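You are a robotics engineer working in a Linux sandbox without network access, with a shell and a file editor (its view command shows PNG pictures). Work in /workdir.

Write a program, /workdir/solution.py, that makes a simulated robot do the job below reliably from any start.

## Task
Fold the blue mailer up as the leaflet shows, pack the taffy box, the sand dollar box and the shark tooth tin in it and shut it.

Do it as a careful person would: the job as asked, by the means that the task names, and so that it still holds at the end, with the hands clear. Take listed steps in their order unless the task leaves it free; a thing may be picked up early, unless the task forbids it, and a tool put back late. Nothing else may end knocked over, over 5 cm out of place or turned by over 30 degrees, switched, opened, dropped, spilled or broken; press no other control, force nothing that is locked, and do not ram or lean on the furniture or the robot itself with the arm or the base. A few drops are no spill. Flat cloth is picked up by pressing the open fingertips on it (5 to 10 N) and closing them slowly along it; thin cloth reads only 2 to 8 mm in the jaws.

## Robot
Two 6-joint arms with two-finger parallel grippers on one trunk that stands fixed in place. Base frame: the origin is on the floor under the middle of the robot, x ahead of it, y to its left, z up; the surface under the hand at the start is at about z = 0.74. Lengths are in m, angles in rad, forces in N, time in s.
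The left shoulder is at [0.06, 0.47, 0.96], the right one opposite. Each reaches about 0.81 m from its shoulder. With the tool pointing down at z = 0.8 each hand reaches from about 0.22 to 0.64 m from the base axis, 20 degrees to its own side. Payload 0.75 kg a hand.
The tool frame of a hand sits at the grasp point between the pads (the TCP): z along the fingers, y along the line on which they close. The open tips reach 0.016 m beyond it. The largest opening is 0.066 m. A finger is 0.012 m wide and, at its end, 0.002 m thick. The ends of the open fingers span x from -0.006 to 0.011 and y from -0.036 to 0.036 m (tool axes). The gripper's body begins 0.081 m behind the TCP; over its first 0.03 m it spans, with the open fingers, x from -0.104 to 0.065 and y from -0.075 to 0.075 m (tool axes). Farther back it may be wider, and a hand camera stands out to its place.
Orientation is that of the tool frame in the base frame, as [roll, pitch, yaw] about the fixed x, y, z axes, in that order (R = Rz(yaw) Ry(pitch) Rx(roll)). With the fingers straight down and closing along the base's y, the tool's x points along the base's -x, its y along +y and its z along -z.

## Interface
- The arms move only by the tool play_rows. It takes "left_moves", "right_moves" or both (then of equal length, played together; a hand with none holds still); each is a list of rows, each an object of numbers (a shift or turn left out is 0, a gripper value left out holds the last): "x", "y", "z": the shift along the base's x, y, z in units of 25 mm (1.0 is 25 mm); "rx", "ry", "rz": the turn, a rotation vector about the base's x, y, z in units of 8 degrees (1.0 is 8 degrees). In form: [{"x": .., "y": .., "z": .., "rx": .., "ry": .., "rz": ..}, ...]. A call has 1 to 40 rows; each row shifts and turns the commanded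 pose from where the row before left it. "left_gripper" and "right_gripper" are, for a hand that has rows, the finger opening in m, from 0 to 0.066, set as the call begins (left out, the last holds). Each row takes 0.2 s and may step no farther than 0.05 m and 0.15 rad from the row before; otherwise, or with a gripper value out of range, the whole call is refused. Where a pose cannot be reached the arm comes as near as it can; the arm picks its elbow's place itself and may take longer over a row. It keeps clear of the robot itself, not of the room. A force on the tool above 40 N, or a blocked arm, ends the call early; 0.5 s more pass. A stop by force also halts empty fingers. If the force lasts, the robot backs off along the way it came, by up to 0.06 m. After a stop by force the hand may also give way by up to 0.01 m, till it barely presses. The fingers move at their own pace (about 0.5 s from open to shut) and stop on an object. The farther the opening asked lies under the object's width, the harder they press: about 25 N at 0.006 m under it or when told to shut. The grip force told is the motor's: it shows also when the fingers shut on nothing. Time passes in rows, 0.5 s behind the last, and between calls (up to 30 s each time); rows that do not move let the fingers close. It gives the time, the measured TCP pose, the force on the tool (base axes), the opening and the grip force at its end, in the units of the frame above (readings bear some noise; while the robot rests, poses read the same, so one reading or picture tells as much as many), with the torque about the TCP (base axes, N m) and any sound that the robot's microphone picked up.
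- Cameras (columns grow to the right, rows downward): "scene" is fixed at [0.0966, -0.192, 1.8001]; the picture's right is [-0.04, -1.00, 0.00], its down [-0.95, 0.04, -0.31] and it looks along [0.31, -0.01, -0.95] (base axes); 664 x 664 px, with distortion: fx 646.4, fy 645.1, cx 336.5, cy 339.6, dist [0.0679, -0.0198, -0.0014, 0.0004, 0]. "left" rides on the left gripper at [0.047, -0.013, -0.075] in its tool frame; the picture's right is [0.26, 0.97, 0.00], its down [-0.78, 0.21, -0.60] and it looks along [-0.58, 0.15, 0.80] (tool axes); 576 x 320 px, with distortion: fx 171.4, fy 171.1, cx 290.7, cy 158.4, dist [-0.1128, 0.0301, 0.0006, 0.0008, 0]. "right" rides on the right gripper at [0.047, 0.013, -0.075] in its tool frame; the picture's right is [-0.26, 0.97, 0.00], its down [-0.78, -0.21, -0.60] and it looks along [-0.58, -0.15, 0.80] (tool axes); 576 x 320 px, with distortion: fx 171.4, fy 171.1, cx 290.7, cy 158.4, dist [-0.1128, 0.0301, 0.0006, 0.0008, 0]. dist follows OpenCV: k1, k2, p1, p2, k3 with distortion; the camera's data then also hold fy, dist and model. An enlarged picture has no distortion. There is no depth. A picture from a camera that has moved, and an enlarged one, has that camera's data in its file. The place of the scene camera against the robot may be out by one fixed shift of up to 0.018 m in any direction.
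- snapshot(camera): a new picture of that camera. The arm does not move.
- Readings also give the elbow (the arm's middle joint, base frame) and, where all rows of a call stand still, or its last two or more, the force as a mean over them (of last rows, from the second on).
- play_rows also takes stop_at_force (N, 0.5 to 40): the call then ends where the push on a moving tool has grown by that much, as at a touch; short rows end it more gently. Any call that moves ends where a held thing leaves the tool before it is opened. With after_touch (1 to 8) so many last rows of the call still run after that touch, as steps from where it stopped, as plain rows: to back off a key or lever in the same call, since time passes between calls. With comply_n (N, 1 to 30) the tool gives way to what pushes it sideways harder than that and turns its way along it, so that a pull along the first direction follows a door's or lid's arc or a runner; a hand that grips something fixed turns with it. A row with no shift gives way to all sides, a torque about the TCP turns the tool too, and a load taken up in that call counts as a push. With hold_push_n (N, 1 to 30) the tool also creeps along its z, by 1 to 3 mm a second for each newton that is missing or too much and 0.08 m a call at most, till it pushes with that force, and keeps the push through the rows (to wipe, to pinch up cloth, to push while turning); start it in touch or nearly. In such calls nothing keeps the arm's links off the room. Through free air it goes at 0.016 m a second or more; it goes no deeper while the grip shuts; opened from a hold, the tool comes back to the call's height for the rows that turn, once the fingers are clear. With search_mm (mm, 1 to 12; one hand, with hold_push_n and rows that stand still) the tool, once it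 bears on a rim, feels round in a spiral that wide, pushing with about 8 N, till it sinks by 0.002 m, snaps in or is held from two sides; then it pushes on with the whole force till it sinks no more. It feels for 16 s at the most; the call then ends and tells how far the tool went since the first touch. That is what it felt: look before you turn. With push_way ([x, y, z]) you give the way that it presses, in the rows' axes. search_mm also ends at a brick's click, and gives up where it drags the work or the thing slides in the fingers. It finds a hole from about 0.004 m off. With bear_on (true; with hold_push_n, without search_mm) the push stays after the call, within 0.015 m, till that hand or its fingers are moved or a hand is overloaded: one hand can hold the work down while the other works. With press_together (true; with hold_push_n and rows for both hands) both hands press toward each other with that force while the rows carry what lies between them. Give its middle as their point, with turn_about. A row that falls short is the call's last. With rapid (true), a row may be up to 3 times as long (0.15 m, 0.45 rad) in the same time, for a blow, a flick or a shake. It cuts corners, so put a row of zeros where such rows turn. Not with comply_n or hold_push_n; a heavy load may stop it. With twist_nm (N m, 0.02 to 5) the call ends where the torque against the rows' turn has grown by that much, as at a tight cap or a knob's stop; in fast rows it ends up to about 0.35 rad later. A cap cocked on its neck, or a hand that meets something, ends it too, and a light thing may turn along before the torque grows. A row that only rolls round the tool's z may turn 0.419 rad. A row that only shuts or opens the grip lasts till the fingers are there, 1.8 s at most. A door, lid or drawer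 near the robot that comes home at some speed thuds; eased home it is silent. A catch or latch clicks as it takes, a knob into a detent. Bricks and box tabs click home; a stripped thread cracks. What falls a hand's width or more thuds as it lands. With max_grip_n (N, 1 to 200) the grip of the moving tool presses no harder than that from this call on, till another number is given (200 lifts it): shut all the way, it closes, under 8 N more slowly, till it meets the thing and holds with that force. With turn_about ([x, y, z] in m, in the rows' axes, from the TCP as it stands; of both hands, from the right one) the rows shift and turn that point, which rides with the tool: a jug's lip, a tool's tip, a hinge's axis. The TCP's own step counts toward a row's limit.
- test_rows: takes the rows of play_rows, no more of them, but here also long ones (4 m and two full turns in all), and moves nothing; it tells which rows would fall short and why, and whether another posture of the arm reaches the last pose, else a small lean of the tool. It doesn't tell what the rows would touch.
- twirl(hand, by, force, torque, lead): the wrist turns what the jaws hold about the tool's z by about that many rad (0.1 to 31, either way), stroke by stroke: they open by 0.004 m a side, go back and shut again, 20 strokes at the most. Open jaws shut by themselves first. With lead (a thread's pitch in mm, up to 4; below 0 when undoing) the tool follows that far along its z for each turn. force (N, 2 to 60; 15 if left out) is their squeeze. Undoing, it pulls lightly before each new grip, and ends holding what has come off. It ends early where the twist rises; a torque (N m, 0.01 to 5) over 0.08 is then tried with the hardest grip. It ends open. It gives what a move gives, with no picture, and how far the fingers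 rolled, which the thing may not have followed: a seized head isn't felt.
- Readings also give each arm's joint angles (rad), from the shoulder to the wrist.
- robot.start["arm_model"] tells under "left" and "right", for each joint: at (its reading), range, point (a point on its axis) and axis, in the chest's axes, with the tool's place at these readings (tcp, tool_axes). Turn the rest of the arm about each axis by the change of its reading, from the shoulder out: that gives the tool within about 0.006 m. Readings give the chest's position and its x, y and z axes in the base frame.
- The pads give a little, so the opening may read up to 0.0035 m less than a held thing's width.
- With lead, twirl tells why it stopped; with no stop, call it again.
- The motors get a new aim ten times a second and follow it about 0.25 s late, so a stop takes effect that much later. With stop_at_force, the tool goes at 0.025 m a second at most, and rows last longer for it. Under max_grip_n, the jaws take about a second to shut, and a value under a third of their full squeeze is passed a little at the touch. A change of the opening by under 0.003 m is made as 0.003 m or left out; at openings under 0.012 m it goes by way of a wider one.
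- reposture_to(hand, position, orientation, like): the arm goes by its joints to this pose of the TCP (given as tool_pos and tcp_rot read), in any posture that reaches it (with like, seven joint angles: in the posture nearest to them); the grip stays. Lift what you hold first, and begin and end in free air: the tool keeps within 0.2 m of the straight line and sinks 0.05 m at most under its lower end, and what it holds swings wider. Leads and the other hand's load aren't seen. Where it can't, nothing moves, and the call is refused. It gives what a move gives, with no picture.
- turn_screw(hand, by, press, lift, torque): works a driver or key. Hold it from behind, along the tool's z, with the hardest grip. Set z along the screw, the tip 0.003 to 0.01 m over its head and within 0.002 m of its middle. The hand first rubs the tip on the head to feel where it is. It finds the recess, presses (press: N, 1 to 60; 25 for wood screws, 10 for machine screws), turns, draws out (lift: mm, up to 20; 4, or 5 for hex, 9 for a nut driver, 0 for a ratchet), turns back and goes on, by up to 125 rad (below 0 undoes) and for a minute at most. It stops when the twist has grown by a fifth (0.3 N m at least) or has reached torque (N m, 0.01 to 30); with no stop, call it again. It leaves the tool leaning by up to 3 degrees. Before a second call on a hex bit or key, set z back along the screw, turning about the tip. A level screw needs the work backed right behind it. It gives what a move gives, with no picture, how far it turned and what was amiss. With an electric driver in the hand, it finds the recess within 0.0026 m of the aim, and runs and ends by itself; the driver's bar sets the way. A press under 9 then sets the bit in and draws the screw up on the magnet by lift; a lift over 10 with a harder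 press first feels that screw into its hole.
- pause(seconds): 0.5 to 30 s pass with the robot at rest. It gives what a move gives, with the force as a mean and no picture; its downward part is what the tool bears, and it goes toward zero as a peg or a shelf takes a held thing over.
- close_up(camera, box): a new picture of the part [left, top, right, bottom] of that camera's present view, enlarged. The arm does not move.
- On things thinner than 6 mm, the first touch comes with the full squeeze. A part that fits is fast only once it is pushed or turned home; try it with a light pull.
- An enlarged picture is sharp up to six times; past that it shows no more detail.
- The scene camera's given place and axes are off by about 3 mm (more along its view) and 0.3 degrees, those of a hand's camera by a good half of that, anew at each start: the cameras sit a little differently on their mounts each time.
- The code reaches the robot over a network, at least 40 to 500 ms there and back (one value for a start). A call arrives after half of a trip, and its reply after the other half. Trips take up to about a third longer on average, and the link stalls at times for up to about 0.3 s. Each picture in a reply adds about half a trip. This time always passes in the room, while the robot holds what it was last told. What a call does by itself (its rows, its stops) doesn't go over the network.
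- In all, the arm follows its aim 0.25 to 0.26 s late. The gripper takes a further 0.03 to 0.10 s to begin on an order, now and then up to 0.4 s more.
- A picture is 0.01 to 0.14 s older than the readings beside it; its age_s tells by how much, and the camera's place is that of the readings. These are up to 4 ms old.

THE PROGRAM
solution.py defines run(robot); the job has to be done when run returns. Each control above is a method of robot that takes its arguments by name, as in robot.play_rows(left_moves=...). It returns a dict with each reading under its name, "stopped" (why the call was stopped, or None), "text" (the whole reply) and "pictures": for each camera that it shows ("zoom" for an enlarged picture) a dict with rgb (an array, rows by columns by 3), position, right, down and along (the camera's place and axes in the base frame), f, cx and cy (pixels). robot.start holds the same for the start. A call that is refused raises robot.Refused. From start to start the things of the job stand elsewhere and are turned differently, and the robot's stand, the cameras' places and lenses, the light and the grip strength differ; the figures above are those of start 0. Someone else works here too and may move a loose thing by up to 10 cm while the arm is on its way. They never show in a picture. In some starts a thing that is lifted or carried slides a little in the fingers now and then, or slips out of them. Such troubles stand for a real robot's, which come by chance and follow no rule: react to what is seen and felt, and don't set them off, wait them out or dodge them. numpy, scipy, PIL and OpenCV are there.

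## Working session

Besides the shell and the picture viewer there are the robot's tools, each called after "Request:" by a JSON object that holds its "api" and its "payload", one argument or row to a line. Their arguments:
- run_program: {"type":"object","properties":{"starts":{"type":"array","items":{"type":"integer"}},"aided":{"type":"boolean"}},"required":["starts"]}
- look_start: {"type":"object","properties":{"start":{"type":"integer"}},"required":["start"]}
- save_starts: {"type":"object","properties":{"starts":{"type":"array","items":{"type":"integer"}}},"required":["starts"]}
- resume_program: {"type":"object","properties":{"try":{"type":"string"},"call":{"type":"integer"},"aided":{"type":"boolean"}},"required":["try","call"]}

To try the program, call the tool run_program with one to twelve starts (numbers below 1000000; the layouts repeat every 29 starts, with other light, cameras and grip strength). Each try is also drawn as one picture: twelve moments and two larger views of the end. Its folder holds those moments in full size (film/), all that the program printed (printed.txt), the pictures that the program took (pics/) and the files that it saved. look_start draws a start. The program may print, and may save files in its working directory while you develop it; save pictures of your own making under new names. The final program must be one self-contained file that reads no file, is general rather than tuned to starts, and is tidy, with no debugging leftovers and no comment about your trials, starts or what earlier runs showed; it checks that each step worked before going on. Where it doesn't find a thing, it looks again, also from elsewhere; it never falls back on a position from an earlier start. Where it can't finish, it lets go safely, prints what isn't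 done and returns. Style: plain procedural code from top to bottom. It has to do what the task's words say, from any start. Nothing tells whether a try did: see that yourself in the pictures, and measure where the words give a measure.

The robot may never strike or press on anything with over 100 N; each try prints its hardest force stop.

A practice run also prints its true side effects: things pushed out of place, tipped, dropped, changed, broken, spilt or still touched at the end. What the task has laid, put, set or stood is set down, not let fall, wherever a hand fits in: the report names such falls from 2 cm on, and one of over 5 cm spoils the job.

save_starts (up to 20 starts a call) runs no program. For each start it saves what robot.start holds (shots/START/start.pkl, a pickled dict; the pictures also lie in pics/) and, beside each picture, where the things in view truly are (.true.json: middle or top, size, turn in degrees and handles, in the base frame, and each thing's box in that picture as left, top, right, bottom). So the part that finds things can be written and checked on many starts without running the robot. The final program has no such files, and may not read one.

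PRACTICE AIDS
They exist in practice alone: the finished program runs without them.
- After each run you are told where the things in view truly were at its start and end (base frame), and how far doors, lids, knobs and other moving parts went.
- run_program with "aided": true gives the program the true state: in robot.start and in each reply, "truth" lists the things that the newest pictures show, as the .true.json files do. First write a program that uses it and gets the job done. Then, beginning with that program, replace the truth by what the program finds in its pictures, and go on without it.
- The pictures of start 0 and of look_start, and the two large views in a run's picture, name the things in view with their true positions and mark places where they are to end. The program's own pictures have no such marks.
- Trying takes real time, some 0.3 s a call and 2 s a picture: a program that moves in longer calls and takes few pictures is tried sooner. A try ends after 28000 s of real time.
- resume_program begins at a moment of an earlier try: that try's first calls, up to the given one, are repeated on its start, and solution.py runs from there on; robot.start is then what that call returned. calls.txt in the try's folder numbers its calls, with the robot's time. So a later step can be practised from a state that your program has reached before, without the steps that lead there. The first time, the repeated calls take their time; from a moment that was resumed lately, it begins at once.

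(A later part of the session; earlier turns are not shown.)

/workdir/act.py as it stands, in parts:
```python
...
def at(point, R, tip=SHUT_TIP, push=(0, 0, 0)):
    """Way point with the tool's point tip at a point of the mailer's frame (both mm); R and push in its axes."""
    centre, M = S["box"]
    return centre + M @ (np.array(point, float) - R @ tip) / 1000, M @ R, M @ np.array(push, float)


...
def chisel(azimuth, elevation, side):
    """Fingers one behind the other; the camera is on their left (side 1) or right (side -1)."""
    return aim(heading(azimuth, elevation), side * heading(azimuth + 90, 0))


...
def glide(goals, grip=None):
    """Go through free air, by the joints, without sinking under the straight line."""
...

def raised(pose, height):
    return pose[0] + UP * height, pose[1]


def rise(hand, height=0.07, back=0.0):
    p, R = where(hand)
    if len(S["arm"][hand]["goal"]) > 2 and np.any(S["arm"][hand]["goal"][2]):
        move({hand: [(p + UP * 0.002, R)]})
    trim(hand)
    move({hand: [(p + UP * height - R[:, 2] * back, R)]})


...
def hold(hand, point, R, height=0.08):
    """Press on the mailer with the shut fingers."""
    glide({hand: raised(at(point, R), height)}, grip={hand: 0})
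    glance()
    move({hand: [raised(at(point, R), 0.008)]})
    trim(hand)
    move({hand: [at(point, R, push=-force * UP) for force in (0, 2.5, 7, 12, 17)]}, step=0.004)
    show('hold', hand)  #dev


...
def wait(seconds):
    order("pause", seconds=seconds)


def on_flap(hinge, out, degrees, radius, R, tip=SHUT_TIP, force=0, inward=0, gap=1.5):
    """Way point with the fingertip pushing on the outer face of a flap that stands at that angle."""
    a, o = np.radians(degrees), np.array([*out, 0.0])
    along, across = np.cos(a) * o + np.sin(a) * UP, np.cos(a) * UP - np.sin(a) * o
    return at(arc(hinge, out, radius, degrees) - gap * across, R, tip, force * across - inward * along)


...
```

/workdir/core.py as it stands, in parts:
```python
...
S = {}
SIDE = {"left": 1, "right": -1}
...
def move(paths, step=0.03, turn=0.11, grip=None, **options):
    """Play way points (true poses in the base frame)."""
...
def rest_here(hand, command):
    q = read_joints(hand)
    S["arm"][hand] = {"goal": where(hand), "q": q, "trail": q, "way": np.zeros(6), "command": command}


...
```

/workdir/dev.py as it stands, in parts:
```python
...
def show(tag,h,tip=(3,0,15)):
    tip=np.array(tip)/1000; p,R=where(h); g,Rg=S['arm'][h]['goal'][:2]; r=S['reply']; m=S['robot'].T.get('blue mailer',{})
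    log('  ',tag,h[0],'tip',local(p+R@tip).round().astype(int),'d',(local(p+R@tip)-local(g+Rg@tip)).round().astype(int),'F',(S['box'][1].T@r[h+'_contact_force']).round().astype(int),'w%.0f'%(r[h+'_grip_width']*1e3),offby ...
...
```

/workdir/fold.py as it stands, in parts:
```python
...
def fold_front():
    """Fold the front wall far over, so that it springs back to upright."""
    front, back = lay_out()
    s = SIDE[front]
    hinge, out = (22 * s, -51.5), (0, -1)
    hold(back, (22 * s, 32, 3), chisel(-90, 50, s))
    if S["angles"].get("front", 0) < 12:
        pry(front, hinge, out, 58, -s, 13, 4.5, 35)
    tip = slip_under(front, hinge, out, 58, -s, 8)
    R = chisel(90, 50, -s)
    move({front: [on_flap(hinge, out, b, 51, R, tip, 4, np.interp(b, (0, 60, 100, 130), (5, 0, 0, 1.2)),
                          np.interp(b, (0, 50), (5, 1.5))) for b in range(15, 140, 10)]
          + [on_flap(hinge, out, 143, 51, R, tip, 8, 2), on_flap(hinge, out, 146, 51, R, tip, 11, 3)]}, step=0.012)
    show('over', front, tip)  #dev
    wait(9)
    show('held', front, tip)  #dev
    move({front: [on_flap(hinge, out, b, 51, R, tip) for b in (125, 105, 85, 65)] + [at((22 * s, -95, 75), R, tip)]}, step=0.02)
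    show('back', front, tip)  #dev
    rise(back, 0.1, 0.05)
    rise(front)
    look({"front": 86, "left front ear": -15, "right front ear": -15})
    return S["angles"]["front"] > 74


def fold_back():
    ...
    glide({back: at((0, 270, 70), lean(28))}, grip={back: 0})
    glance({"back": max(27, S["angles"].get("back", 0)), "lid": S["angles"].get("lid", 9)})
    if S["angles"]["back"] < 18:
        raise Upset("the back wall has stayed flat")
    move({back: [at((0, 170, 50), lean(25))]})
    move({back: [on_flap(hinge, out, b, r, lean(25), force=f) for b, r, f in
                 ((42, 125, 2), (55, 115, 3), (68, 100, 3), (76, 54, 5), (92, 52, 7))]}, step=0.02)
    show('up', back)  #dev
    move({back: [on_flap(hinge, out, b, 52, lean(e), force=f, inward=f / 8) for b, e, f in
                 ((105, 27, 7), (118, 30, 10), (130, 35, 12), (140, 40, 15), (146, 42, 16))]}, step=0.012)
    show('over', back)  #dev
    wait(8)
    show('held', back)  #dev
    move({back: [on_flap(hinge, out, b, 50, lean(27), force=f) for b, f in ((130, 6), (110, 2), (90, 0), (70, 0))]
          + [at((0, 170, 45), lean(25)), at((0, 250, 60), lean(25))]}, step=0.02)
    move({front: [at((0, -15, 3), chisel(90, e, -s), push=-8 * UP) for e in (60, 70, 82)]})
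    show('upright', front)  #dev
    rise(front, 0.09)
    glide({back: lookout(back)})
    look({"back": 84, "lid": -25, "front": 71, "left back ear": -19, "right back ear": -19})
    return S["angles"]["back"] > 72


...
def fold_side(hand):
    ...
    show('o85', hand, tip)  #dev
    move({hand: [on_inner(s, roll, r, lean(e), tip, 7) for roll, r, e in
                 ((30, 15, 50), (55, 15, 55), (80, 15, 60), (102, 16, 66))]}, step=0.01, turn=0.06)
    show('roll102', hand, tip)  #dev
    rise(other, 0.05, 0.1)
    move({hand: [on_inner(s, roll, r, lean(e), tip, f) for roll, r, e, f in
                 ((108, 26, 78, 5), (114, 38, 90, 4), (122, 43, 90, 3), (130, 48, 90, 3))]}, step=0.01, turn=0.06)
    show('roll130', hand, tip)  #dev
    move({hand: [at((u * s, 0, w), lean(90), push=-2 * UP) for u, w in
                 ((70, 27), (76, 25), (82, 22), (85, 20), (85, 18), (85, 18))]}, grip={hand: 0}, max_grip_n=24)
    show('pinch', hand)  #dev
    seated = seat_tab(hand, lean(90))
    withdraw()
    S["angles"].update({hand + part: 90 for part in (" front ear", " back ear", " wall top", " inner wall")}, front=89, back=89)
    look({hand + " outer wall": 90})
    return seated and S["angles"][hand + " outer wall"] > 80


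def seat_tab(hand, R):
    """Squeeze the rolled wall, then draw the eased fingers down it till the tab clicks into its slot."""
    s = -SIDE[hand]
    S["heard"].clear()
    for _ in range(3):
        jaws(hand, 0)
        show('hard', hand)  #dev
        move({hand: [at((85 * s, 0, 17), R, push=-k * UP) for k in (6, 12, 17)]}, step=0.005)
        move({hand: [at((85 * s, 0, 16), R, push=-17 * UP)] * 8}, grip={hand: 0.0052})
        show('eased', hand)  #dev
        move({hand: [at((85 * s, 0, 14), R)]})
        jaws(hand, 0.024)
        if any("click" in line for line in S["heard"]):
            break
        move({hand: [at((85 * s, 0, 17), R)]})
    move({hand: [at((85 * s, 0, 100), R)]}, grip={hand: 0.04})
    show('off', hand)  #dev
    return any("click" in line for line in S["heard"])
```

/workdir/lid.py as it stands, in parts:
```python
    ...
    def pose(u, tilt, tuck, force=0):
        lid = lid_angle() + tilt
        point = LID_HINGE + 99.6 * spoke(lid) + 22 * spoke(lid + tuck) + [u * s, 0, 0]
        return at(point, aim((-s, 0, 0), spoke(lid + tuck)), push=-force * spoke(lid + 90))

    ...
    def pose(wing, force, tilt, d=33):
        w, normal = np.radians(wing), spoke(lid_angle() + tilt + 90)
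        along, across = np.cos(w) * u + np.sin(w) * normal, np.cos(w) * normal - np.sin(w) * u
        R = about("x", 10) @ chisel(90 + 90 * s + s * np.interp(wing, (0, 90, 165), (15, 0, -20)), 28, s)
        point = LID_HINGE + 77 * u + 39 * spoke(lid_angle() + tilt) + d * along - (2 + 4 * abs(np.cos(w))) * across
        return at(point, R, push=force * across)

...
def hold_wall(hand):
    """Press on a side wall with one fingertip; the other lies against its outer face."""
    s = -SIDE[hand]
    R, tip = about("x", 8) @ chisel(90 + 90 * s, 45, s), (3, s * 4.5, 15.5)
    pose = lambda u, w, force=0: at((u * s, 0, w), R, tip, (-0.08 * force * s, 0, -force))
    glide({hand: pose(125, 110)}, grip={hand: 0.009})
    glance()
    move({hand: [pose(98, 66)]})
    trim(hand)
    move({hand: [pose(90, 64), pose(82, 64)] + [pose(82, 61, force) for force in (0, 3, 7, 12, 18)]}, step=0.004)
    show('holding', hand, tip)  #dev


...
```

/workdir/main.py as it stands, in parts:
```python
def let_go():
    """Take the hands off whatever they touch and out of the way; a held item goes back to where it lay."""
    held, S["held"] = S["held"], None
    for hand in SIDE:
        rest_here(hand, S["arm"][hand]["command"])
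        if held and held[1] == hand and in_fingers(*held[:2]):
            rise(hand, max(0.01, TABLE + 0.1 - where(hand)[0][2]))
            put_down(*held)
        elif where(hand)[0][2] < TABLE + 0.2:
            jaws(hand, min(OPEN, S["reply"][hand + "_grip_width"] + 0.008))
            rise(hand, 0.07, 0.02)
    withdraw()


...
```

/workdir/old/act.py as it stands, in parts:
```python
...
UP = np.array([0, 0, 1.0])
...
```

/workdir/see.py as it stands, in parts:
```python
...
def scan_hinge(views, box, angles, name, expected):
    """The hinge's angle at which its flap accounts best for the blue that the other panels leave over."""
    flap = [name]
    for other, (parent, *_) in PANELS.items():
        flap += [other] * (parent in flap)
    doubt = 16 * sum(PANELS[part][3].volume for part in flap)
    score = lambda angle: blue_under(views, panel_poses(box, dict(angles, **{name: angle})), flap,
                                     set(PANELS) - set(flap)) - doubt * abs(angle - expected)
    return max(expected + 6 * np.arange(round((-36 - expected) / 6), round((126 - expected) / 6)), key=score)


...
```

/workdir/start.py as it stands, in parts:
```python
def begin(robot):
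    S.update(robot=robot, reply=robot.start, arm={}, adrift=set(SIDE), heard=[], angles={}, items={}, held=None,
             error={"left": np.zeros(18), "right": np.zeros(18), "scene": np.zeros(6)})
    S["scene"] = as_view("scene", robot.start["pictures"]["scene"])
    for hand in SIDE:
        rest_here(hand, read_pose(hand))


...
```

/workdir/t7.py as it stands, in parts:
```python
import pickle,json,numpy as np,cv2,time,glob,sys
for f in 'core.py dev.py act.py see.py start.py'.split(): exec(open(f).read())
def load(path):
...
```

```bash
cd /workdir && sed -n '1,/CKPT laying/p' runs/054_start27/log.txt | cut -c1-150; grep -hE "pull|inside|tuck1|  off l tip \[ *2|  lid l|holding" runs/054_start27/log.txt runs/053_start*/log.txt | cut -c1-130
```

```text
STEP finding the things
cal box(0 0 y-0) 0.26 0.018 [58, 73, 87, 89, 90]
  taffy box err [ 1. -0.] y-1
  sand dollar box err [-1. -1.] y0
  shark tooth tin err [-0. -3.] y0
CKPT finding the things 72 t=96
STEP setting the shark tooth tin aside
  shark tooth tin seen [ 0. -3.  0.] err [-0. -0.] y0
   gripped r tip [ 193 -114    6] d [ 0 -1  0] F [ 1 -1  6] w52 box(0 -0 y-0)  
  shark tooth tin seen [ 2. -1.  0.] err [-2. -1.] y0
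CKPT setting the shark tooth tin aside 88 t=120
STEP setting the sand dollar box aside
  sand dollar box seen [0. 1. 0.] err [-1. -2.] y0
   gripped r tip [284 -43   4] d [ 1 -2 -2] F [ 1 -1  3] w0 box(0 -0 y-0)  
UPSET setting the sand dollar box aside sand dollar box is not in the fingers
STEP setting the sand dollar box aside
  LOOK 5  err(-0.2 0.3 y-0.1) moved 0 mis [0.001] 
  sand dollar box seen [-1. -1.  0.] err [-0. -0.] y-1
   gripped r tip [283  35   6] d [-1  0  0] F [ 1 -2  2] w51 box(-0 0 y-0)  
  sand dollar box seen [0. 0. 0.] err [-0. -1.] y-1
CKPT setting the sand dollar box aside 130 t=170
STEP setting the taffy box aside
CKPT setting the taffy box aside 131 t=171
STEP laying the blank out
  LOOK 8  err(-0.2 0.3 y-0.1) moved 0 mis [0.001] 
  to turn 78 [  20. -148.    0.]
   slid l tip [-110   73    6] d [-5 -4  2] F [1 2 5] w0 box(-12 23 y-16)  
   slid r tip [100 -79   3] d [-4 -2 -2] F [-7 -9 10] w0 box(-12 23 y-16)  
  LOOK 9  err(-0.6 0.9 y-1.6) moved 22 mis [0.012] 
  to turn 42 [ 28. -92.   0.]
   slid l tip [-56 151   4] d [7 5 0] F [ 1 11 14] w0 box(-7 20 y-20)  
   slid r tip [ -4 -79   6] d [-2  2  1] F [-12  -3  16] w0 box(-7 20 y-20)  
  LOOK 10  err(-0.4 -0.5 y-0.2) moved 18 mis [0.127 1.   ] 
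  to turn 13 [  8. -16.   0.]
   slid l tip [  2 101   7] d [1 4 2] F [ 9 -2  3] w0 box(-0 9 y-10)  
   slid r tip [-11 -74   6] d [-9  8  1] F [-14  -3  16] w0 box(-0 9 y-10)  
  LOOK 11  err(-0.3 -0.5 y-0.2) moved 5 mis [0.002] 
  to turn 4 [-4. -3.  0.]
CKPT laying the blank out 171 t=213
  pull 55.0 [ -23.   61.   53.   18.   34. -120.] [ -24.   46.   84.   33.   19. -137.]
  pulled err [-5.  4.] y-1
  pull 65.0 [-20.  50.  72.  -0.  33. -89.] [-20.  37.  97.  -0.  20. -89.]
  pulled err [-6.  3.] y-1
  taffy box inside 2.84 [-12.   4.   0.] at [-3. -3. 11.] yaw -1 tilt 0
  sand dollar box inside 0.82 [-28.  -4.   0.] at [-27.  -3.  27.] yaw 0 tilt 0
  shark tooth tin inside 3.00 [28. -4.  0.] at [33. -3. 27.] yaw 38 tilt 0
   holding r tip [84  1 60] d [ 2  1 -1] F [ 0  1 23] w12 box(-2 1 y-0)  rI=84 rT=95
   lid l tip [ -3 -30  69] d [-3  2 -1] F [0 1 7] w0 box(-2 -0 y-0)  F=90 Lid=84 Tuck=56
   tuck144/52 l tip [ 24 -64 107] d [-1  1 -1] F [2 1 4] w56 box(0 1 y-1)  Tuck=58
   tuck135/76 l tip [ 23 -50 110] d [-2  1 -3] F [-14  -7   0] w57 box(0 1 y-1)  Tuck=70
   tuck138/90 l tip [ 22 -45  98] d [-3  2 -2] F [ 4 -2  5] w57 box(0 1 y-1)  Lid=55 Tuck=90
   tuck141/103 l tip [ 22 -43  87] d [-3  0 -3] F [-11  -9   3] w57 box(0 1 y-1)  Lid=60 Tuck=103
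   tuck143/116 l tip [ 22 -34  83] d [-3  2  0] F [-15 -13   4] w57 box(0 2 y-1)  B=87 Lid=64 Tuck=116
   tuck150/116 l tip [ 22 -35  72] d [-3  3  0] F [-3 -6  4] w57 box(0 2 y-1)  Lid=72
   tuck157/114 l tip [ 22 -37  60] d [-3  4 -1] F [ 3 -3  5] w57 box(0 2 y-1)  Lid=78
   off l tip [ 23 -70 118] d [-2  0 -2] F [ 1  0 -7] w57 box(0 2 y-1)  Lid=73 Tuck=100
   lid l tip [ -3 -35  58] d [-3 -2  1] F [-10  -6  19] w0 box(-0 1 y-0)  Lid=92 Tuck=88
   holding r tip [84  4 59] d [ 2  4 -2] F [ 1  0 23] w12 box(-3 0 y0)  rI=85 rT=94
   lid l tip [ -1 -31  67] d [-1  0 -3] F [-1  1 10] w0 box(-3 0 y0)  Lid=85 Tuck=53
   tuck144/52 l tip [ 26 -66 105] d [ 1 -2 -4] F [ 7  4 -2] w56 box(0 -1 y-0)  Lid=54 Tuck=56
   tuck135/76 l tip [ 25 -50 108] d [ 0  0 -5] F [-13  -9   1] w57 box(0 -1 y-0)  Tuck=72
   tuck138/90 l tip [ 25 -47  94] d [ 0  1 -6] F [ 1 -3  5] w57 box(0 -1 y-0)  Lid=57 Tuck=92
   tuck141/103 l tip [ 25 -43  85] d [ 0  0 -5] F [-11 -10   3] w57 box(0 -1 y-0)  Lid=62 Tuck=106
   tuck143/116 l tip [ 25 -36  81] d [ 0  0 -3] F [-16 -14   4] w58 box(0 -0 y-0)  B=85 Lid=68 Tuck=116
   tuck150/116 l tip [ 26 -36  69] d [ 1  3 -4] F [ 1 -4  5] w58 box(0 2 y-2)  Lid=74
   tuck157/114 l tip [ 26 -38  57] d [ 1  3 -5] F [ 2 -5  4] w57 box(0 2 y-2)  Lid=80
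   holding r tip [84  3 59] d [ 2  3 -2] F [-2  3 20] w12 box(-3 -0 y1)  Lid=68
   tuck159/101 l tip [ 27 -48  58] d [2 0 0] F [-5 -2  8] w56 box(-3 -0 y1)  F=89 Lid=92 Tuck=88
   tuck135/76 l tip [ 22 -47 103] d [ -3   3 -10] F [ 2  1 -7] w56 box(-3 -0 y1)  
   tuck138/90 l tip [ 19 -36  92] d [-6 12 -8] F [0 1 4] w56 box(-3 -0 y1)  
   tuck141/103 l tip [ 15 -27  83] d [-10  16  -6] F [-11  -7   2] w56 box(-3 -0 y1)  
   tuck143/116 l tip [ 14 -14  80] d [-11  22  -3] F [-12  -7   2] w56 box(-3 -0 y1)  
   tuck150/116 l tip [ 15 -18  68] d [-10  21  -4] F [-2 -2  3] w56 box(-3 -1 y1)  
   tuck157/114 l tip [ 15 -21  58] d [-10  19  -3] F [2 2 6] w56 box(-3 -1 y1)  
   holding r tip [83 -1 59] d [ 1 -1 -2] F [-3  4 19] w11 box(1 -1 y1)  rI=84 rT=95
   lid l tip [ -2 -32  68] d [-2  0 -2] F [3 2 8] w0 box(1 -1 y1)  Lid=84 Tuck=58
   tuck143/56 l tip [ 24 -63 103] d [-1  0 -4] F [12  4  0] w57 box(2 -1 y0)  Lid=56
   tuck135/76 l tip [ 24 -51 109] d [-1  0 -4] F [-15  -9  -1] w58 box(2 -1 y0)  Lid=50 Tuck=75
   tuck138/90 l tip [ 24 -46  97] d [-1  2 -3] F [ 5 -1  5] w58 box(2 -1 y0)  Lid=54 Tuck=96
   tuck141/103 l tip [ 23 -43  85] d [-2  0 -5] F [-12 -10   4] w58 box(2 -1 y0)  Lid=61 Tuck=110
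   tuck143/116 l tip [ 23 -32  84] d [-2  4  0] F [-14 -12   4] w58 box(2 -1 y0)  Tuck=132
   tuck150/116 l tip [ 23 -30  74] d [-2  8  1] F [ 4 -2  6] w58 box(2 -1 y0)  
   tuck157/114 l tip [ 20 -31  60] d [-5 10 -1] F [ 4 -2  5] w58 box(2 -1 y0)  Lid=64 Tuck=129
   holding r tip [84 -1 60] d [ 2 -1 -1] F [ 1 -1 20] w11 box(-0 -1 y0)  
   tuck158/103 l tip [ 24 -45  61] d [-1  2  1] F [4 1 5] w56 box(-0 -1 y0)  F=89 Lid=89 Tuck=91
   tuck135/76 l tip [ 20 -45 108] d [-5  6 -5] F [-2  0 -6] w57 box(-0 -1 y0)  
   tuck138/90 l tip [ 17 -33  96] d [-8 14 -4] F [ 0 -1  3] w57 box(-0 -1 y0)  
   tuck141/103 l tip [ 12 -24  85] d [-13  19  -5] F [-9 -4  2] w57 box(-0 -1 y0)  
   tuck143/116 l tip [ 11 -10  83] d [-14  26  -1] F [-15  -6   1] w57 box(-0 -1 y0)  
   tuck150/116 l tip [ 13 -14  72] d [-12  25  -1] F [3 2 4] w57 box(-0 -1 y0)  
   tuck157/114 l tip [ 14 -19  60] d [-11  22  -1] F [3 2 6] w57 box(-0 -1 y0)  
   holding r tip [85  1 60] d [ 3  1 -1] F [-2  3 19] w12 box(-0 -0 y0)  
   lid l tip [ -1 -31  68] d [-1  1 -2] F [1 2 8] w0 box(-0 -0 y0)  Lid=85 Tuck=55
   tuck143/52 l tip [ 26 -63 108] d [ 1  1 -1] F [18  7 -2] w57 box(0 -0 y1)  
   tuck135/76 l tip [ 25 -51 108] d [ 0  0 -4] F [-15  -9   0] w57 box(0 -0 y1)  Tuck=76
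   tuck138/90 l tip [ 25 -44  96] d [ 0  3 -4] F [ 2 -2  4] w57 box(0 -0 y1)  Tuck=98
   tuck141/103 l tip [ 24 -42  85] d [-1  1 -5] F [-13 -11   4] w58 box(0 -0 y1)  Lid=59 Tuck=109
   tuck143/116 l tip [ 24 -35  81] d [-1  1 -3] F [-17 -15   4] w58 box(0 -0 y-0)  B=86 Lid=65 Tuck=116
   tuck150/116 l tip [ 25 -36  71] d [ 0  3 -1] F [-2 -6  4] w58 box(0 1 y-0)  Lid=71
   tuck157/114 l tip [ 25 -38  60] d [ 0  3 -2] F [ 4 -4  5] w58 box(0 1 y-0)  Lid=77
   holding r tip [85  1 59] d [ 3  1 -2] F [-3  5 17] w12 box(-1 -0 y0)  
   tuck159/101 l tip [ 27 -46  58] d [2 2 1] F [ 3 -1  6] w57 box(0 -0 y0)  Lid=92 Tuck=88
   tuck135/76 l tip [ 22 -43 106] d [-3  8 -7] F [ 2  1 -6] w57 box(0 -0 y0)  
   tuck138/90 l tip [ 19 -33  96] d [-6 15 -4] F [2 1 5] w57 box(0 -0 y0)  
   tuck141/103 l tip [ 15 -24  85] d [-10  19  -5] F [-13  -7   1] w57 box(0 -0 y0)  
   tuck143/116 l tip [ 13 -10  84] d [-12  26   0] F [-15  -7   1] w57 box(0 -0 y0)  
   tuck150/116 l tip [ 14 -15  72] d [-11  23  -1] F [2 1 4] w57 box(0 -0 y0)  
   tuck157/114 l tip [ 16 -21  60] d [-9 19 -2] F [4 1 5] w57 box(0 -0 y0)  
```

```bash
cd /workdir && python3 - <<'EOF'
def rep(f,old,new):
    s=open(f).read(); assert s.count(old)==1,(f,old,s.count(old)); open(f,'w').write(s.replace(old,new))
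rep('see.py','doubt = 16 * sum(','doubt = 0.08 + 16 * sum(')
rep('act.py','''def raised(pose, height):''','''def press(paths, **options):
    """A move against the work, which a stop by force merely cuts short."""
    try:
        move(paths, **options)
    except Upset:
        pass


def raised(pose, height):''')
rep('act.py','''    glide({hand: raised(at(point, R), height)}, grip={hand: 0})
''','''    S["holder"] = hand
    glide({hand: raised(at(point, R), height)}, grip={hand: 0})
''')
rep('lid.py','''    glide({hand: pose(125, 110)}, grip={hand: 0.009})
''','''    S["holder"] = hand
    glide({hand: pose(125, 110)}, grip={hand: 0.009})
''')
rep('start.py','held=None,','held=None, holder=None,')
rep('main.py','''    for hand in SIDE:
        rest_here(hand, S["arm"][hand]["command"])
        if held''','''    for hand in sorted(SIDE, key=lambda hand: hand == S["holder"]):
        rest_here(hand, S["arm"][hand]["command"])
        if held''')
rep('main.py','rise(hand, 0.07, 0.02)','rise(hand, 0.02, 0.08)')
rep('fold.py','''    move({hand: [at((u * s, 0, w), lean(90), push=-2 * UP) for u, w in
                 ((70, 27), (76, 25), (82, 22), (85, 20), (85, 18), (85, 18))]}, grip={hand: 0}, max_grip_n=24)
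    show('pinch', hand)  #dev
''','''    for width, u, w in ((0.039, 73, 25), (0.03, 77, 22), (0.021, 81, 19), (0.012, 85, 18)):
        press({hand: [at((u * s, 0, w), lean(90), push=-2 * UP)] * 2}, grip={hand: width}, max_grip_n=24)
        show('pinch', hand)  #dev
''')
rep('fold.py','''        move({hand: [at((85 * s, 0, 17), R, push=-k * UP) for k in (6, 12, 17)]}, step=0.005)
        move({hand: [at((85 * s, 0, 16), R, push=-17 * UP)] * 8}, grip={hand: 0.0052})
        show('eased', hand)  #dev
        move({hand: [at((85 * s, 0, 14), R)]})
''','''        press({hand: [at((85 * s, 0, 17), R, push=-k * UP) for k in (6, 12, 17)]}, step=0.005)
        press({hand: [at((85 * s, 0, 16), R, push=-17 * UP)] * 8}, grip={hand: 0.0052})
        show('eased', hand)  #dev
        press({hand: [at((85 * s, 0, 14), R)]})
''')
rep('fold.py','''    move({back: [on_flap(hinge, out, b, 52, lean(e), force=f, inward=f / 8) for b, e, f in
                 ((105, 27, 7), (118, 30, 10), (130, 35, 12), (140, 40, 15), (146, 42, 16))]}, step=0.012)
    show('over', back)  #dev
''','''    S["angles"].update(back=70, lid=-15)
    move({back: [on_flap(hinge, out, b, 52, lean(e), force=f, inward=f / 8) for b, e, f in
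                 ((105, 27, 7), (118, 30, 10), (130, 35, 12), (140, 40, 15), (146, 42, 16))],
          front: [at((0, -15, 3), chisel(90, 50, -s), push=-f * UP) for f in (15, 11)]}, step=0.007)
    show('over', back)  #dev
    show('holder', front)  #dev
''')
rep('fold.py','return S["angles"]["back"] > 72','return S["angles"]["back"] > 80')
rep('fold.py','return S["angles"]["front"] > 74','return S["angles"]["front"] > 81')
EOF
grep -hE "^  LOOK.* (F|B)=8" runs/05[34]*/log.txt | grep -E "lFE=-|lBE=-" | cut -c1-150 | sed 's/.*mis//' ; grep -h -E "^   (over|held) " runs/05[34]*/log.txt | cut -c1-120; ./B; python3 dry.py 9 | tail -3
```

```text
 [0.019] F=88(-1) lFE=-20(-0) rFE=-19(+1)
 [0.015] F=89(-0) lFE=-1(+19) rFE=-19(+1)
 [0.082 0.082] B=86(-0) Lid=-28(+1) F=72(+1) lBE=-27(-0) rBE=-27(-0) F=72(+1) lFE=-14(+0) rFE=-15(-0)
 [0.017] F=72(+0) lFE=-14(+0) rFE=-14(+1) B=85(-1) Lid=-27(+2) lBE=-26(+1) rBE=-27(-0)
 [0.02] F=72(+0) lFE=-15(-0) rFE=-15(+0) B=85(-0) Lid=-28(+0) lBE=-27(-0) rBE=-27(-0)
 [0.023] F=72(+0) lFE=-17(-2) rFE=-14(+1) B=85(-0) Lid=-28(+1) lBE=-24(+3) rBE=-27(+0)
 [0.018] rFE=88(-6) rBE=75(-11) F=89(+0) B=88(+0) Lid=-23(-0) F=89(+0) lFE=-15(-0) rFE=88(-6) B=88(+0) Lid=-
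 [0.032] F=90(+1) lFE=-15(-0) rFE=90(-3) B=88(+1) Lid=-23(-1) lBE=-27(-0) rBE=75(-12)
 [0.001] F=86(-1) lFE=-11(+1) rFE=-11(+1)
 [0.002] F=87(-0) lFE=-11(+2) rFE=-11(+2)
 [0.001] B=85(+0) Lid=-26(-0) F=70(-0) lBE=-21(-0) rBE=-21(-0) F=70(-0) lFE=-9(+1) rFE=-8(+1)
 [0.004] F=70(-0) lFE=-9(+1) rFE=-8(+2) B=85(+0) Lid=-26(+0) lBE=-21(-1) rBE=-21(-0)
 [0.013] F=70(+0) lFE=-9(+1) rFE=-10(+0) B=81(+0) Lid=-27(-1) lBE=-21(-1) rBE=-21(-0)
 [0.015] F=70(+0) lFE=-9(+1) rFE=-10(+0) B=81(+0) Lid=-27(-0) lBE=-21(-0) rBE=-21(+0)
 [0.009] rFE=88(-2) rBE=88(+5) F=88(+0) B=87(+1) Lid=-23(-1) F=88(+0) lFE=-10(-0) rFE=88(-2) B=87(+1) Lid=-23
 [0.008] F=88(+0) lFE=-10(+0) rFE=88(-2) B=87(+2) Lid=-24(-2) lBE=-20(+0) rBE=87(+4)
 [0.025] F=85(-1) lFE=-3(+7) rFE=-0(+10)
 [0.02] F=87(+1) lFE=-0(+10) rFE=-1(+9)
 [0.117 0.117] B=85(-0) Lid=-25(+1) F=70(+1) lBE=-22(+0) rBE=-23(-0) F=70(+1) lFE=-9(-1) rFE=-8(-0)
 [0.013] F=70(+1) lFE=-8(-1) rFE=-8(+0) B=85(-1) Lid=-25(+2) lBE=-22(+1) rBE=-23(-0)
 [0.009] F=70(+0) lFE=-8(-0) rFE=-8(-0) B=84(-0) Lid=-26(+0) lBE=-22(+0) rBE=-23(-0)
 [0.01] F=70(+0) lFE=-8(+0) rFE=-7(+1) B=83(-1) Lid=-25(+1) lBE=-22(+1) rBE=-21(+1)
 [0.021] rFE=88(-3) rBE=82(-3) F=86(+0) B=87(+0) Lid=-23(-1) F=86(+0) lFE=-8(-0) rFE=88(-3) B=87(+0) Lid=-23(
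 [0.027] F=87(+1) lFE=-8(-0) rFE=90(-0) B=87(+0) Lid=-23(-1) lBE=-22(+0) rBE=83(-2)
 [0.002] F=87(-1) lFE=-14(+1) rFE=-13(+1)
 [0.014] B=84(-0) Lid=-25(+1) F=70(+0) lBE=-15(+3) rBE=-19(+0) rFE=-4(+7)
 [0.002] F=88(-1) lFE=-18(+0) rFE=-17(+2)
 [0.009] F=87(-0) lFE=-12(+1) rFE=-11(+1)
 [0.007] B=84(-0) Lid=-25(+1) F=71(+1) lBE=-19(+0) rBE=-16(+4)
 [0.004] F=88(+0) lFE=-14(+0) rFE=-15(+0)
 [0.004] B=84(-1) Lid=-24(+1) F=70(-0) lBE=-16(+4) rBE=-1(+19)
   over r tip [-22 -13  29] d [ 0 -3 -2] F [ -7 -15  20] w35 box(1 2 y1)  F=145 lFE=-20 rFE=-20
   held r tip [-22 -10  26] d [ 0  0 -5] F [-2 -4 11] w35 box(1 2 y1)  F=150 lFE=-42 rFE=-42
   over l tip [-3 10 32] d [-3  1  1] F [-11  18  25] w0 box(-0 1 y1)  B=146 Lid=-45 lBE=-21 rBE=-21
   held l tip [-4  7 27] d [-4 -3 -5] F [ 0  4 15] w0 box(-0 1 y1)  B=153 Lid=-55 lBE=-52 rBE=-52
   over r tip [-22 -14  30] d [ 0 -4 -1] F [ -7 -14  18] w35 box(-0 1 y0)  F=144 lFE=-16 rFE=-16
   held r tip [-23 -12  28] d [-1 -2 -4] F [-2 -7 12] w36 box(-0 1 y0)  F=147 lFE=-28 rFE=-28
   over l tip [-4 10 30] d [-4  0 -2] F [-12  18  23] w0 box(0 -0 y-0)  B=146 Lid=-44 lBE=-22 rBE=-22
   held l tip [-4  7 27] d [-4 -2 -5] F [-4  8 16] w0 box(0 -1 y-0)  B=150 Lid=-51 lBE=-42 rBE=-42
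   over r tip [-22 -13  31] d [ 0 -3  0] F [ -4 -10  15] w35 box(1 2 y1)  F=142 lFE=-13 rFE=-13
   held r tip [-22 -12  30] d [ 0 -2 -2] F [-1 -4 12] w35 box(1 2 y1)  F=145 lFE=-25 rFE=-25
   over l tip [-3 11 32] d [-3  2  0] F [-12  21  25] w0 box(1 -0 y-0)  B=144 Lid=-42 lBE=-18 rBE=-18
   held l tip [-4  8 27] d [-4 -1 -5] F [-3  8 15] w0 box(1 -1 y-0)  B=151 Lid=-52 lBE=-45 rBE=-45
   over r tip [-21 -15  30] d [ 1 -5 -2] F [ -6 -13  18] w35 box(0 1 y0)  F=144 lFE=-18 rFE=-18
   held r tip [-21 -13  27] d [ 1 -3 -4] F [-2 -6 12] w35 box(0 1 y0)  F=148 lFE=-32 rFE=-32
   over l tip [-2  9 34] d [-2  0  2] F [-11  18  23] w0 box(0 -0 y0)  B=144 Lid=-42 lBE=-17 rBE=-17
   held l tip [-2  7 30] d [-2 -2 -2] F [-2  6 16] w0 box(0 -0 y0)  B=150 Lid=-50 lBE=-39 rBE=-39
   over r tip [-21 -15  29] d [ 1 -5 -3] F [ -9 -15  21] w35 box(1 1 y0)  F=145 lFE=-19 rFE=-19
   held r tip [-21 -13  26] d [ 1 -3 -5] F [-3 -6 11] w35 box(1 1 y0)  F=150 lFE=-39 rFE=-39
   over r tip [-21 -13  31] d [ 1 -3  0] F [ -6 -13  18] w35 box(0 1 y0)  F=144 lFE=-16 rFE=-16
   held r tip [-21 -11  29] d [ 1 -1 -2] F [-1 -5 13] w35 box(0 1 y0)  F=147 lFE=-28 rFE=-28
   over l tip [-5 11 33] d [-5  2  1] F [-12  19  24] w0 box(-0 -1 y-1)  B=144 Lid=-42 lBE=-17 rBE=-17
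   held l tip [-5  8 28] d [-5 -1 -4] F [-3  8 16] w0 box(1 -1 y-1)  B=150 Lid=-51 lBE=-41 rBE=-41
   over l tip [ 20 -14  30] d [-2 -4 -1] F [  8 -13  18] w35 box(-1 1 y0)  F=144 lFE=-16 rFE=-16
   held l tip [ 20 -12  28] d [-2 -2 -4] F [ 2 -6 12] w35 box(-0 2 y0)  F=148 lFE=-32 rFE=-32
   over r tip [ 3 11 31] d [ 3  2 -1] F [11 20 24] w0 box(-0 -0 y1)  B=144 Lid=-42 lBE=-18 rBE=-18
   held r tip [ 3  9 27] d [ 3 -1 -5] F [ 1  9 16] w0 box(-0 -0 y1)  B=150 Lid=-50 lBE=-42 rBE=-42
-- shutting the lid t=847
264 run:1557 shut:1480 push_lid:1447 {'l box': (-3, 'dummy/Tuck')}
dry: calls 284 looks 44 time 943
```

```bash
cd /workdir && python3 - <<'EOF'
def rep(f,old,new):
    s=open(f).read(); assert s.count(old)==1,(f,old,s.count(old)); open(f,'w').write(s.replace(old,new))
rep('fold.py','(130, 35, 12), (140, 40, 15), (146, 42, 16))],','(130, 35, 12), (141, 40, 13))],')
rep('fold.py','''    show('holder', front)  #dev
    wait(8)
''','''    show('holder', front)  #dev
    wait(2.5)
    press({back: [on_flap(hinge, out, 147, 52, lean(42), force=14, inward=2)]}, step=0.002)
    show('more', back)  #dev
    wait(7)
''')
EOF
./B; python3 dry.py 9 | tail -1
```

```text
dry: calls 285 looks 44 time 946
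```

Request:
{"api": "run_program", "payload": {
  "starts": [21,24,12,15,2,3,5,10,18,25],
  "aided": true
}}

```text
start 21: the program ran to its end; ended at 1025 s after 655 calls; force stops 0; side effects: none; picture: runs/055_start21/film.png
truly, at the start (base frame, m): blue mailer middle [0.264, -0.03, 0.741], turned -103.0 degrees; taffy box middle [0.466, 0.211, 0.748], turned 27.0 degrees; blue mailer inside top [0.268, -0.031, 0.743], turned -103.0 degrees; sand dollar box middle [0.434, -0.297, 0.748], turned 170.0 degrees; shark tooth tin middle [0.342, -0.385, 0.748], turned 59.0 degrees; blue mailer left back ear middle [0.364, 0.057, 0.741], turned to 0.0 degrees (shut 90.0, open 0.0); blue mailer back wall middle [0.342, -0.048, 0.741], turned to -0.0 degrees (shut 90.0, open 0.0); blue mailer left lid wing middle [0.441, 0.03, 0.741], turned to 0.0 degrees (shut 90.0, open 0.0); blue mailer left outer wall middle [0.289, 0.084, 0.741], turned to -0.0 degrees (shut 90.0, open 0.0); blue mailer lid middle [0.419, -0.065, 0.741], turned to -0.0 degrees (shut 90.0, open 0.0); blue mailer left wall top middle [0.297, 0.116, 0.741], turned to -0.0 degrees (shut 90.0, open 0.0); blue mailer left inner wall middle [0.303, 0.146, 0.741], turned to -0.0 degrees (shut 90.0, open 0.0); blue mailer left front ear middle [0.21, 0.092, 0.741], turned to -0.0 degrees (shut 90.0, open 0.0); blue mailer front wall middle [0.185, -0.013, 0.741], turned to 0.0 degrees (shut 90.0, open 0.0); blue mailer right back ear middle [0.317, -0.153, 0.741], turned to 0.0 degrees (shut 90.0, open 0.0); blue mailer tuck flap middle [0.493, -0.082, 0.741], turned to -0.0 degrees (shut 90.0, open 0.0)
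truly, at the end (base frame, m): blue mailer middle [0.387, 0.008, 0.742], turned -92.0 degrees; blue mailer left wall top middle [0.39, 0.093, 0.799], turned to 92.1 degrees (shut 90.0, open 0.0); blue mailer right wall top middle [0.385, -0.077, 0.799], turned to 94.9 degrees (shut 90.0, open 0.0); blue mailer left outer wall middle [0.39, 0.096, 0.771], turned to 89.5 degrees (shut 90.0, open 0.0); blue mailer left inner wall middle [0.39, 0.089, 0.771], turned to 87.2 degrees (shut 90.0, open 0.0); blue mailer left lid wing middle [0.391, 0.083, 0.776], turned to 95.1 degrees (shut 90.0, open 0.0); blue mailer right outer wall middle [0.385, -0.081, 0.771], turned to 89.5 degrees (shut 90.0, open 0.0); blue mailer right inner wall middle [0.385, -0.074, 0.771], turned to 84.3 degrees (shut 90.0, open 0.0); blue mailer right lid wing middle [0.386, -0.066, 0.776], turned to 98.7 degrees (shut 90.0, open 0.0); blue mailer right front ear middle [0.355, -0.076, 0.769], turned to 89.4 degrees (shut 90.0, open 0.0); blue mailer lid middle [0.388, 0.008, 0.797], turned to 91.5 degrees (shut 90.0, open 0.0); blue mailer front wall middle [0.335, 0.009, 0.77], turned to 89.3 degrees (shut 90.0, open 0.0); blue mailer tuck flap middle [0.338, 0.009, 0.769], turned to 88.1 degrees (shut 90.0, open 0.0); leaflet middle [0.664, -0.366, 0.873], turned -81.0 degrees; blue mailer back wall middle [0.438, 0.006, 0.771], turned to 91.1 degrees (shut 90.0, open 0.0)
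truly, parts that move: blue mailer left back ear turns from 90 (shut) to 0 (open) degrees: 0 at the start, -29.1 to 150 on the way, 89.5 at the end; blue mailer back wall turns from 90 (shut) to 0 (open) degrees: -0 at the start, -0 to 147.3 on the way, 91.1 at the end; blue mailer left lid wing turns from 90 (shut) to 0 (open) degrees: 0 at the start, -28.1 to 167.1 on the way, 95.1 at the end; blue mailer left outer wall turns from 90 (shut) to 0 (open) degrees: -0 at the start, -0 to 90.1 on the way, 89.5 at the end; blue mailer lid turns from 90 (shut) to 0 (open) degrees: -0 at the start, -48.8 to 91.5 on the way, 91.5 at the end; blue mailer left wall top turns from 90 (shut) to 0 (open) degrees: -0 at the start, -0 to 92.4 on the way, 92.1 at the end; blue mailer left inner wall turns from 90 (shut) to 0 (open) degrees: -0 at the start, -0 to 110.4 on the way, 87.2 at the end; blue mailer left front ear turns from 90 (shut) to 0 (open) degrees: -0 at the start, -38.4 to 159.9 on the way, 89.4 at the end
setting the shark tooth tin aside: shark tooth tin is not in the fingers

start 24: the program ran to its end; ended at 1026 s after 592 calls; force stops 0; side effects: none; picture: runs/055_start24/film.png
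truly, at the start (base frame, m): blue mailer middle [0.395, 0.095, 0.741], turned -115.0 degrees; taffy box middle [0.581, 0.286, 0.748], turned 21.0 degrees; blue mailer inside top [0.399, 0.093, 0.743], turned -115.0 degrees; sand dollar box middle [0.63, -0.153, 0.748], turned 25.0 degrees; shark tooth tin middle [0.668, -0.305, 0.748], turned -69.0 degrees; blue mailer left front ear middle [0.369, 0.226, 0.741], turned to -0.0 degrees (shut 90.0, open 0.0); blue mailer left outer wall middle [0.445, 0.201, 0.741], turned to -0.0 degrees (shut 90.0, open 0.0); blue mailer front wall middle [0.323, 0.129, 0.741], turned to 0.0 degrees (shut 90.0, open 0.0); blue mailer left wall top middle [0.458, 0.231, 0.741], turned to -0.0 degrees (shut 90.0, open 0.0); blue mailer left inner wall middle [0.472, 0.259, 0.741], turned to -0.0 degrees (shut 90.0, open 0.0); blue mailer left back ear middle [0.512, 0.159, 0.741], turned to 0.0 degrees (shut 90.0, open 0.0); blue mailer back wall middle [0.469, 0.061, 0.741], turned to -0.0 degrees (shut 90.0, open 0.0); blue mailer right front ear middle [0.278, 0.031, 0.741], turned to -0.0 degrees (shut 90.0, open 0.0); blue mailer right outer wall middle [0.346, -0.012, 0.741], turned to -0.0 degrees (shut 90.0, open 0.0); blue mailer left lid wing middle [0.582, 0.117, 0.741], turned to 0.0 degrees (shut 90.0, open 0.0); blue mailer right back ear middle [0.422, -0.036, 0.741], turned to 0.0 degrees (shut 90.0, open 0.0)
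truly, at the end (base frame, m): blue mailer left wall top middle [0.393, 0.095, 0.8], turned to 85.1 degrees (shut 90.0, open 0.0); blue mailer right wall top middle [0.391, -0.075, 0.799], turned to 93.9 degrees (shut 90.0, open 0.0); blue mailer left outer wall middle [0.393, 0.099, 0.771], turned to 89.5 degrees (shut 90.0, open 0.0); blue mailer left inner wall middle [0.393, 0.091, 0.772], turned to 94.1 degrees (shut 90.0, open 0.0); blue mailer left front ear middle [0.364, 0.096, 0.769], turned to 89.4 degrees (shut 90.0, open 0.0); blue mailer left lid wing middle [0.394, 0.084, 0.776], turned to 98.3 degrees (shut 90.0, open 0.0); blue mailer right outer wall middle [0.391, -0.078, 0.771], turned to 89.5 degrees (shut 90.0, open 0.0); blue mailer right inner wall middle [0.391, -0.071, 0.771], turned to 85.4 degrees (shut 90.0, open 0.0); blue mailer right lid wing middle [0.392, -0.064, 0.776], turned to 99.4 degrees (shut 90.0, open 0.0); blue mailer lid middle [0.392, 0.01, 0.797], turned to 91.5 degrees (shut 90.0, open 0.0); blue mailer front wall middle [0.34, 0.011, 0.77], turned to 89.3 degrees (shut 90.0, open 0.0); blue mailer tuck flap middle [0.343, 0.011, 0.769], turned to 88.0 degrees (shut 90.0, open 0.0); blue mailer back wall middle [0.443, 0.009, 0.771], turned to 91.1 degrees (shut 90.0, open 0.0)
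truly, parts that move: blue mailer left front ear turns from 90 (shut) to 0 (open) degrees: -0 at the start, -46.1 to 160.9 on the way, 89.4 at the end; blue mailer left outer wall turns from 90 (shut) to 0 (open) degrees: -0 at the start, -0 to 90.4 on the way, 89.5 at the end; blue mailer front wall turns from 90 (shut) to 0 (open) degrees: 0 at the start, 0 to 151.3 on the way, 89.3 at the end; blue mailer left wall top turns from 90 (shut) to 0 (open) degrees: -0 at the start, -0.8 to 98.6 on the way, 85.1 at the end; blue mailer left inner wall turns from 90 (shut) to 0 (open) degrees: -0 at the start, -0 to 110.3 on the way, 94.1 at the end; blue mailer left back ear turns from 90 (shut) to 0 (open) degrees: 0 at the start, -42.1 to 153.1 on the way, 89.5 at the end; blue mailer back wall turns from 90 (shut) to 0 (open) degrees: -0 at the start, -0 to 150.3 on the way, 91.1 at the end; blue mailer right front ear turns from 90 (shut) to 0 (open) degrees: -0 at the start, -46.1 to 159.1 on the way, 89.4 at the end

start 12: the program ran to its end; ended at 1091 s after 621 calls; force stops 0; side effects: none; picture: runs/055_start12/film.png
truly, at the start (base frame, m): blue mailer middle [0.296, 0.047, 0.741], turned -63.0 degrees; taffy box middle [0.592, 0.244, 0.748], turned 80.0 degrees; blue mailer inside top [0.3, 0.049, 0.743], turned -63.0 degrees; sand dollar box middle [0.388, -0.417, 0.748], turned 104.0 degrees; shark tooth tin middle [0.583, -0.136, 0.748], turned -14.0 degrees; blue mailer left back ear middle [0.317, 0.179, 0.741], turned to 0.0 degrees (shut 90.0, open 0.0); blue mailer back wall middle [0.368, 0.084, 0.741], turned to -0.0 degrees (shut 90.0, open 0.0); blue mailer left outer wall middle [0.242, 0.151, 0.741],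 turned to -0.0 degrees (shut 90.0, open 0.0); blue mailer left lid wing middle [0.393, 0.207, 0.741], turned to 0.0 degrees (shut 90.0, open 0.0); blue mailer lid middle [0.438, 0.12, 0.741], turned to -0.0 degrees (shut 90.0, open 0.0); blue mailer left wall top middle [0.227, 0.18, 0.741], turned to -0.0 degrees (shut 90.0, open 0.0); blue mailer left inner wall middle [0.213, 0.208, 0.741], turned to -0.0 degrees (shut 90.0, open 0.0); blue mailer left front ear middle [0.177, 0.106, 0.741], turned to -0.0 degrees (shut 90.0, open 0.0); blue mailer front wall middle [0.225, 0.01, 0.741], turned to 0.0 degrees (shut 90.0, open 0.0); blue mailer right back ear middle [0.416, -0.012, 0.741], turned to 0.0 degrees (shut 90.0, open 0.0); blue mailer tuck flap middle [0.505, 0.155, 0.741], turned to -0.0 degrees (shut 90.0, open 0.0)
truly, at the end (base frame, m): blue mailer middle [0.4, 0.012, 0.741], turned -94.0 degrees; blue mailer left wall top middle [0.406, 0.097, 0.8], turned to 83.0 degrees (shut 90.0, open 0.0); blue mailer left outer wall middle [0.406, 0.1, 0.771], turned to 89.6 degrees (shut 90.0, open 0.0); blue mailer right wall top middle [0.393, -0.073, 0.799], turned to 94.0 degrees (shut 90.0, open 0.0); blue mailer left inner wall middle [0.406, 0.093, 0.772], turned to 96.3 degrees (shut 90.0, open 0.0); blue mailer right outer wall middle [0.393, -0.076, 0.771], turned to 89.5 degrees (shut 90.0, open 0.0); blue mailer right lid wing middle [0.395, -0.062, 0.776], turned to 99.2 degrees (shut 90.0, open 0.0); blue mailer lid middle [0.4, 0.012, 0.797], turned to 91.5 degrees (shut 90.0, open 0.0); blue mailer front wall middle [0.348, 0.016, 0.77], turned to 89.3 degrees (shut 90.0, open 0.0); blue mailer back wall middle [0.45, 0.008, 0.771], turned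 to 91.1 degrees (shut 90.0, open 0.0); leaflet middle [0.665, -0.409, 0.873], turned -87.0 degrees
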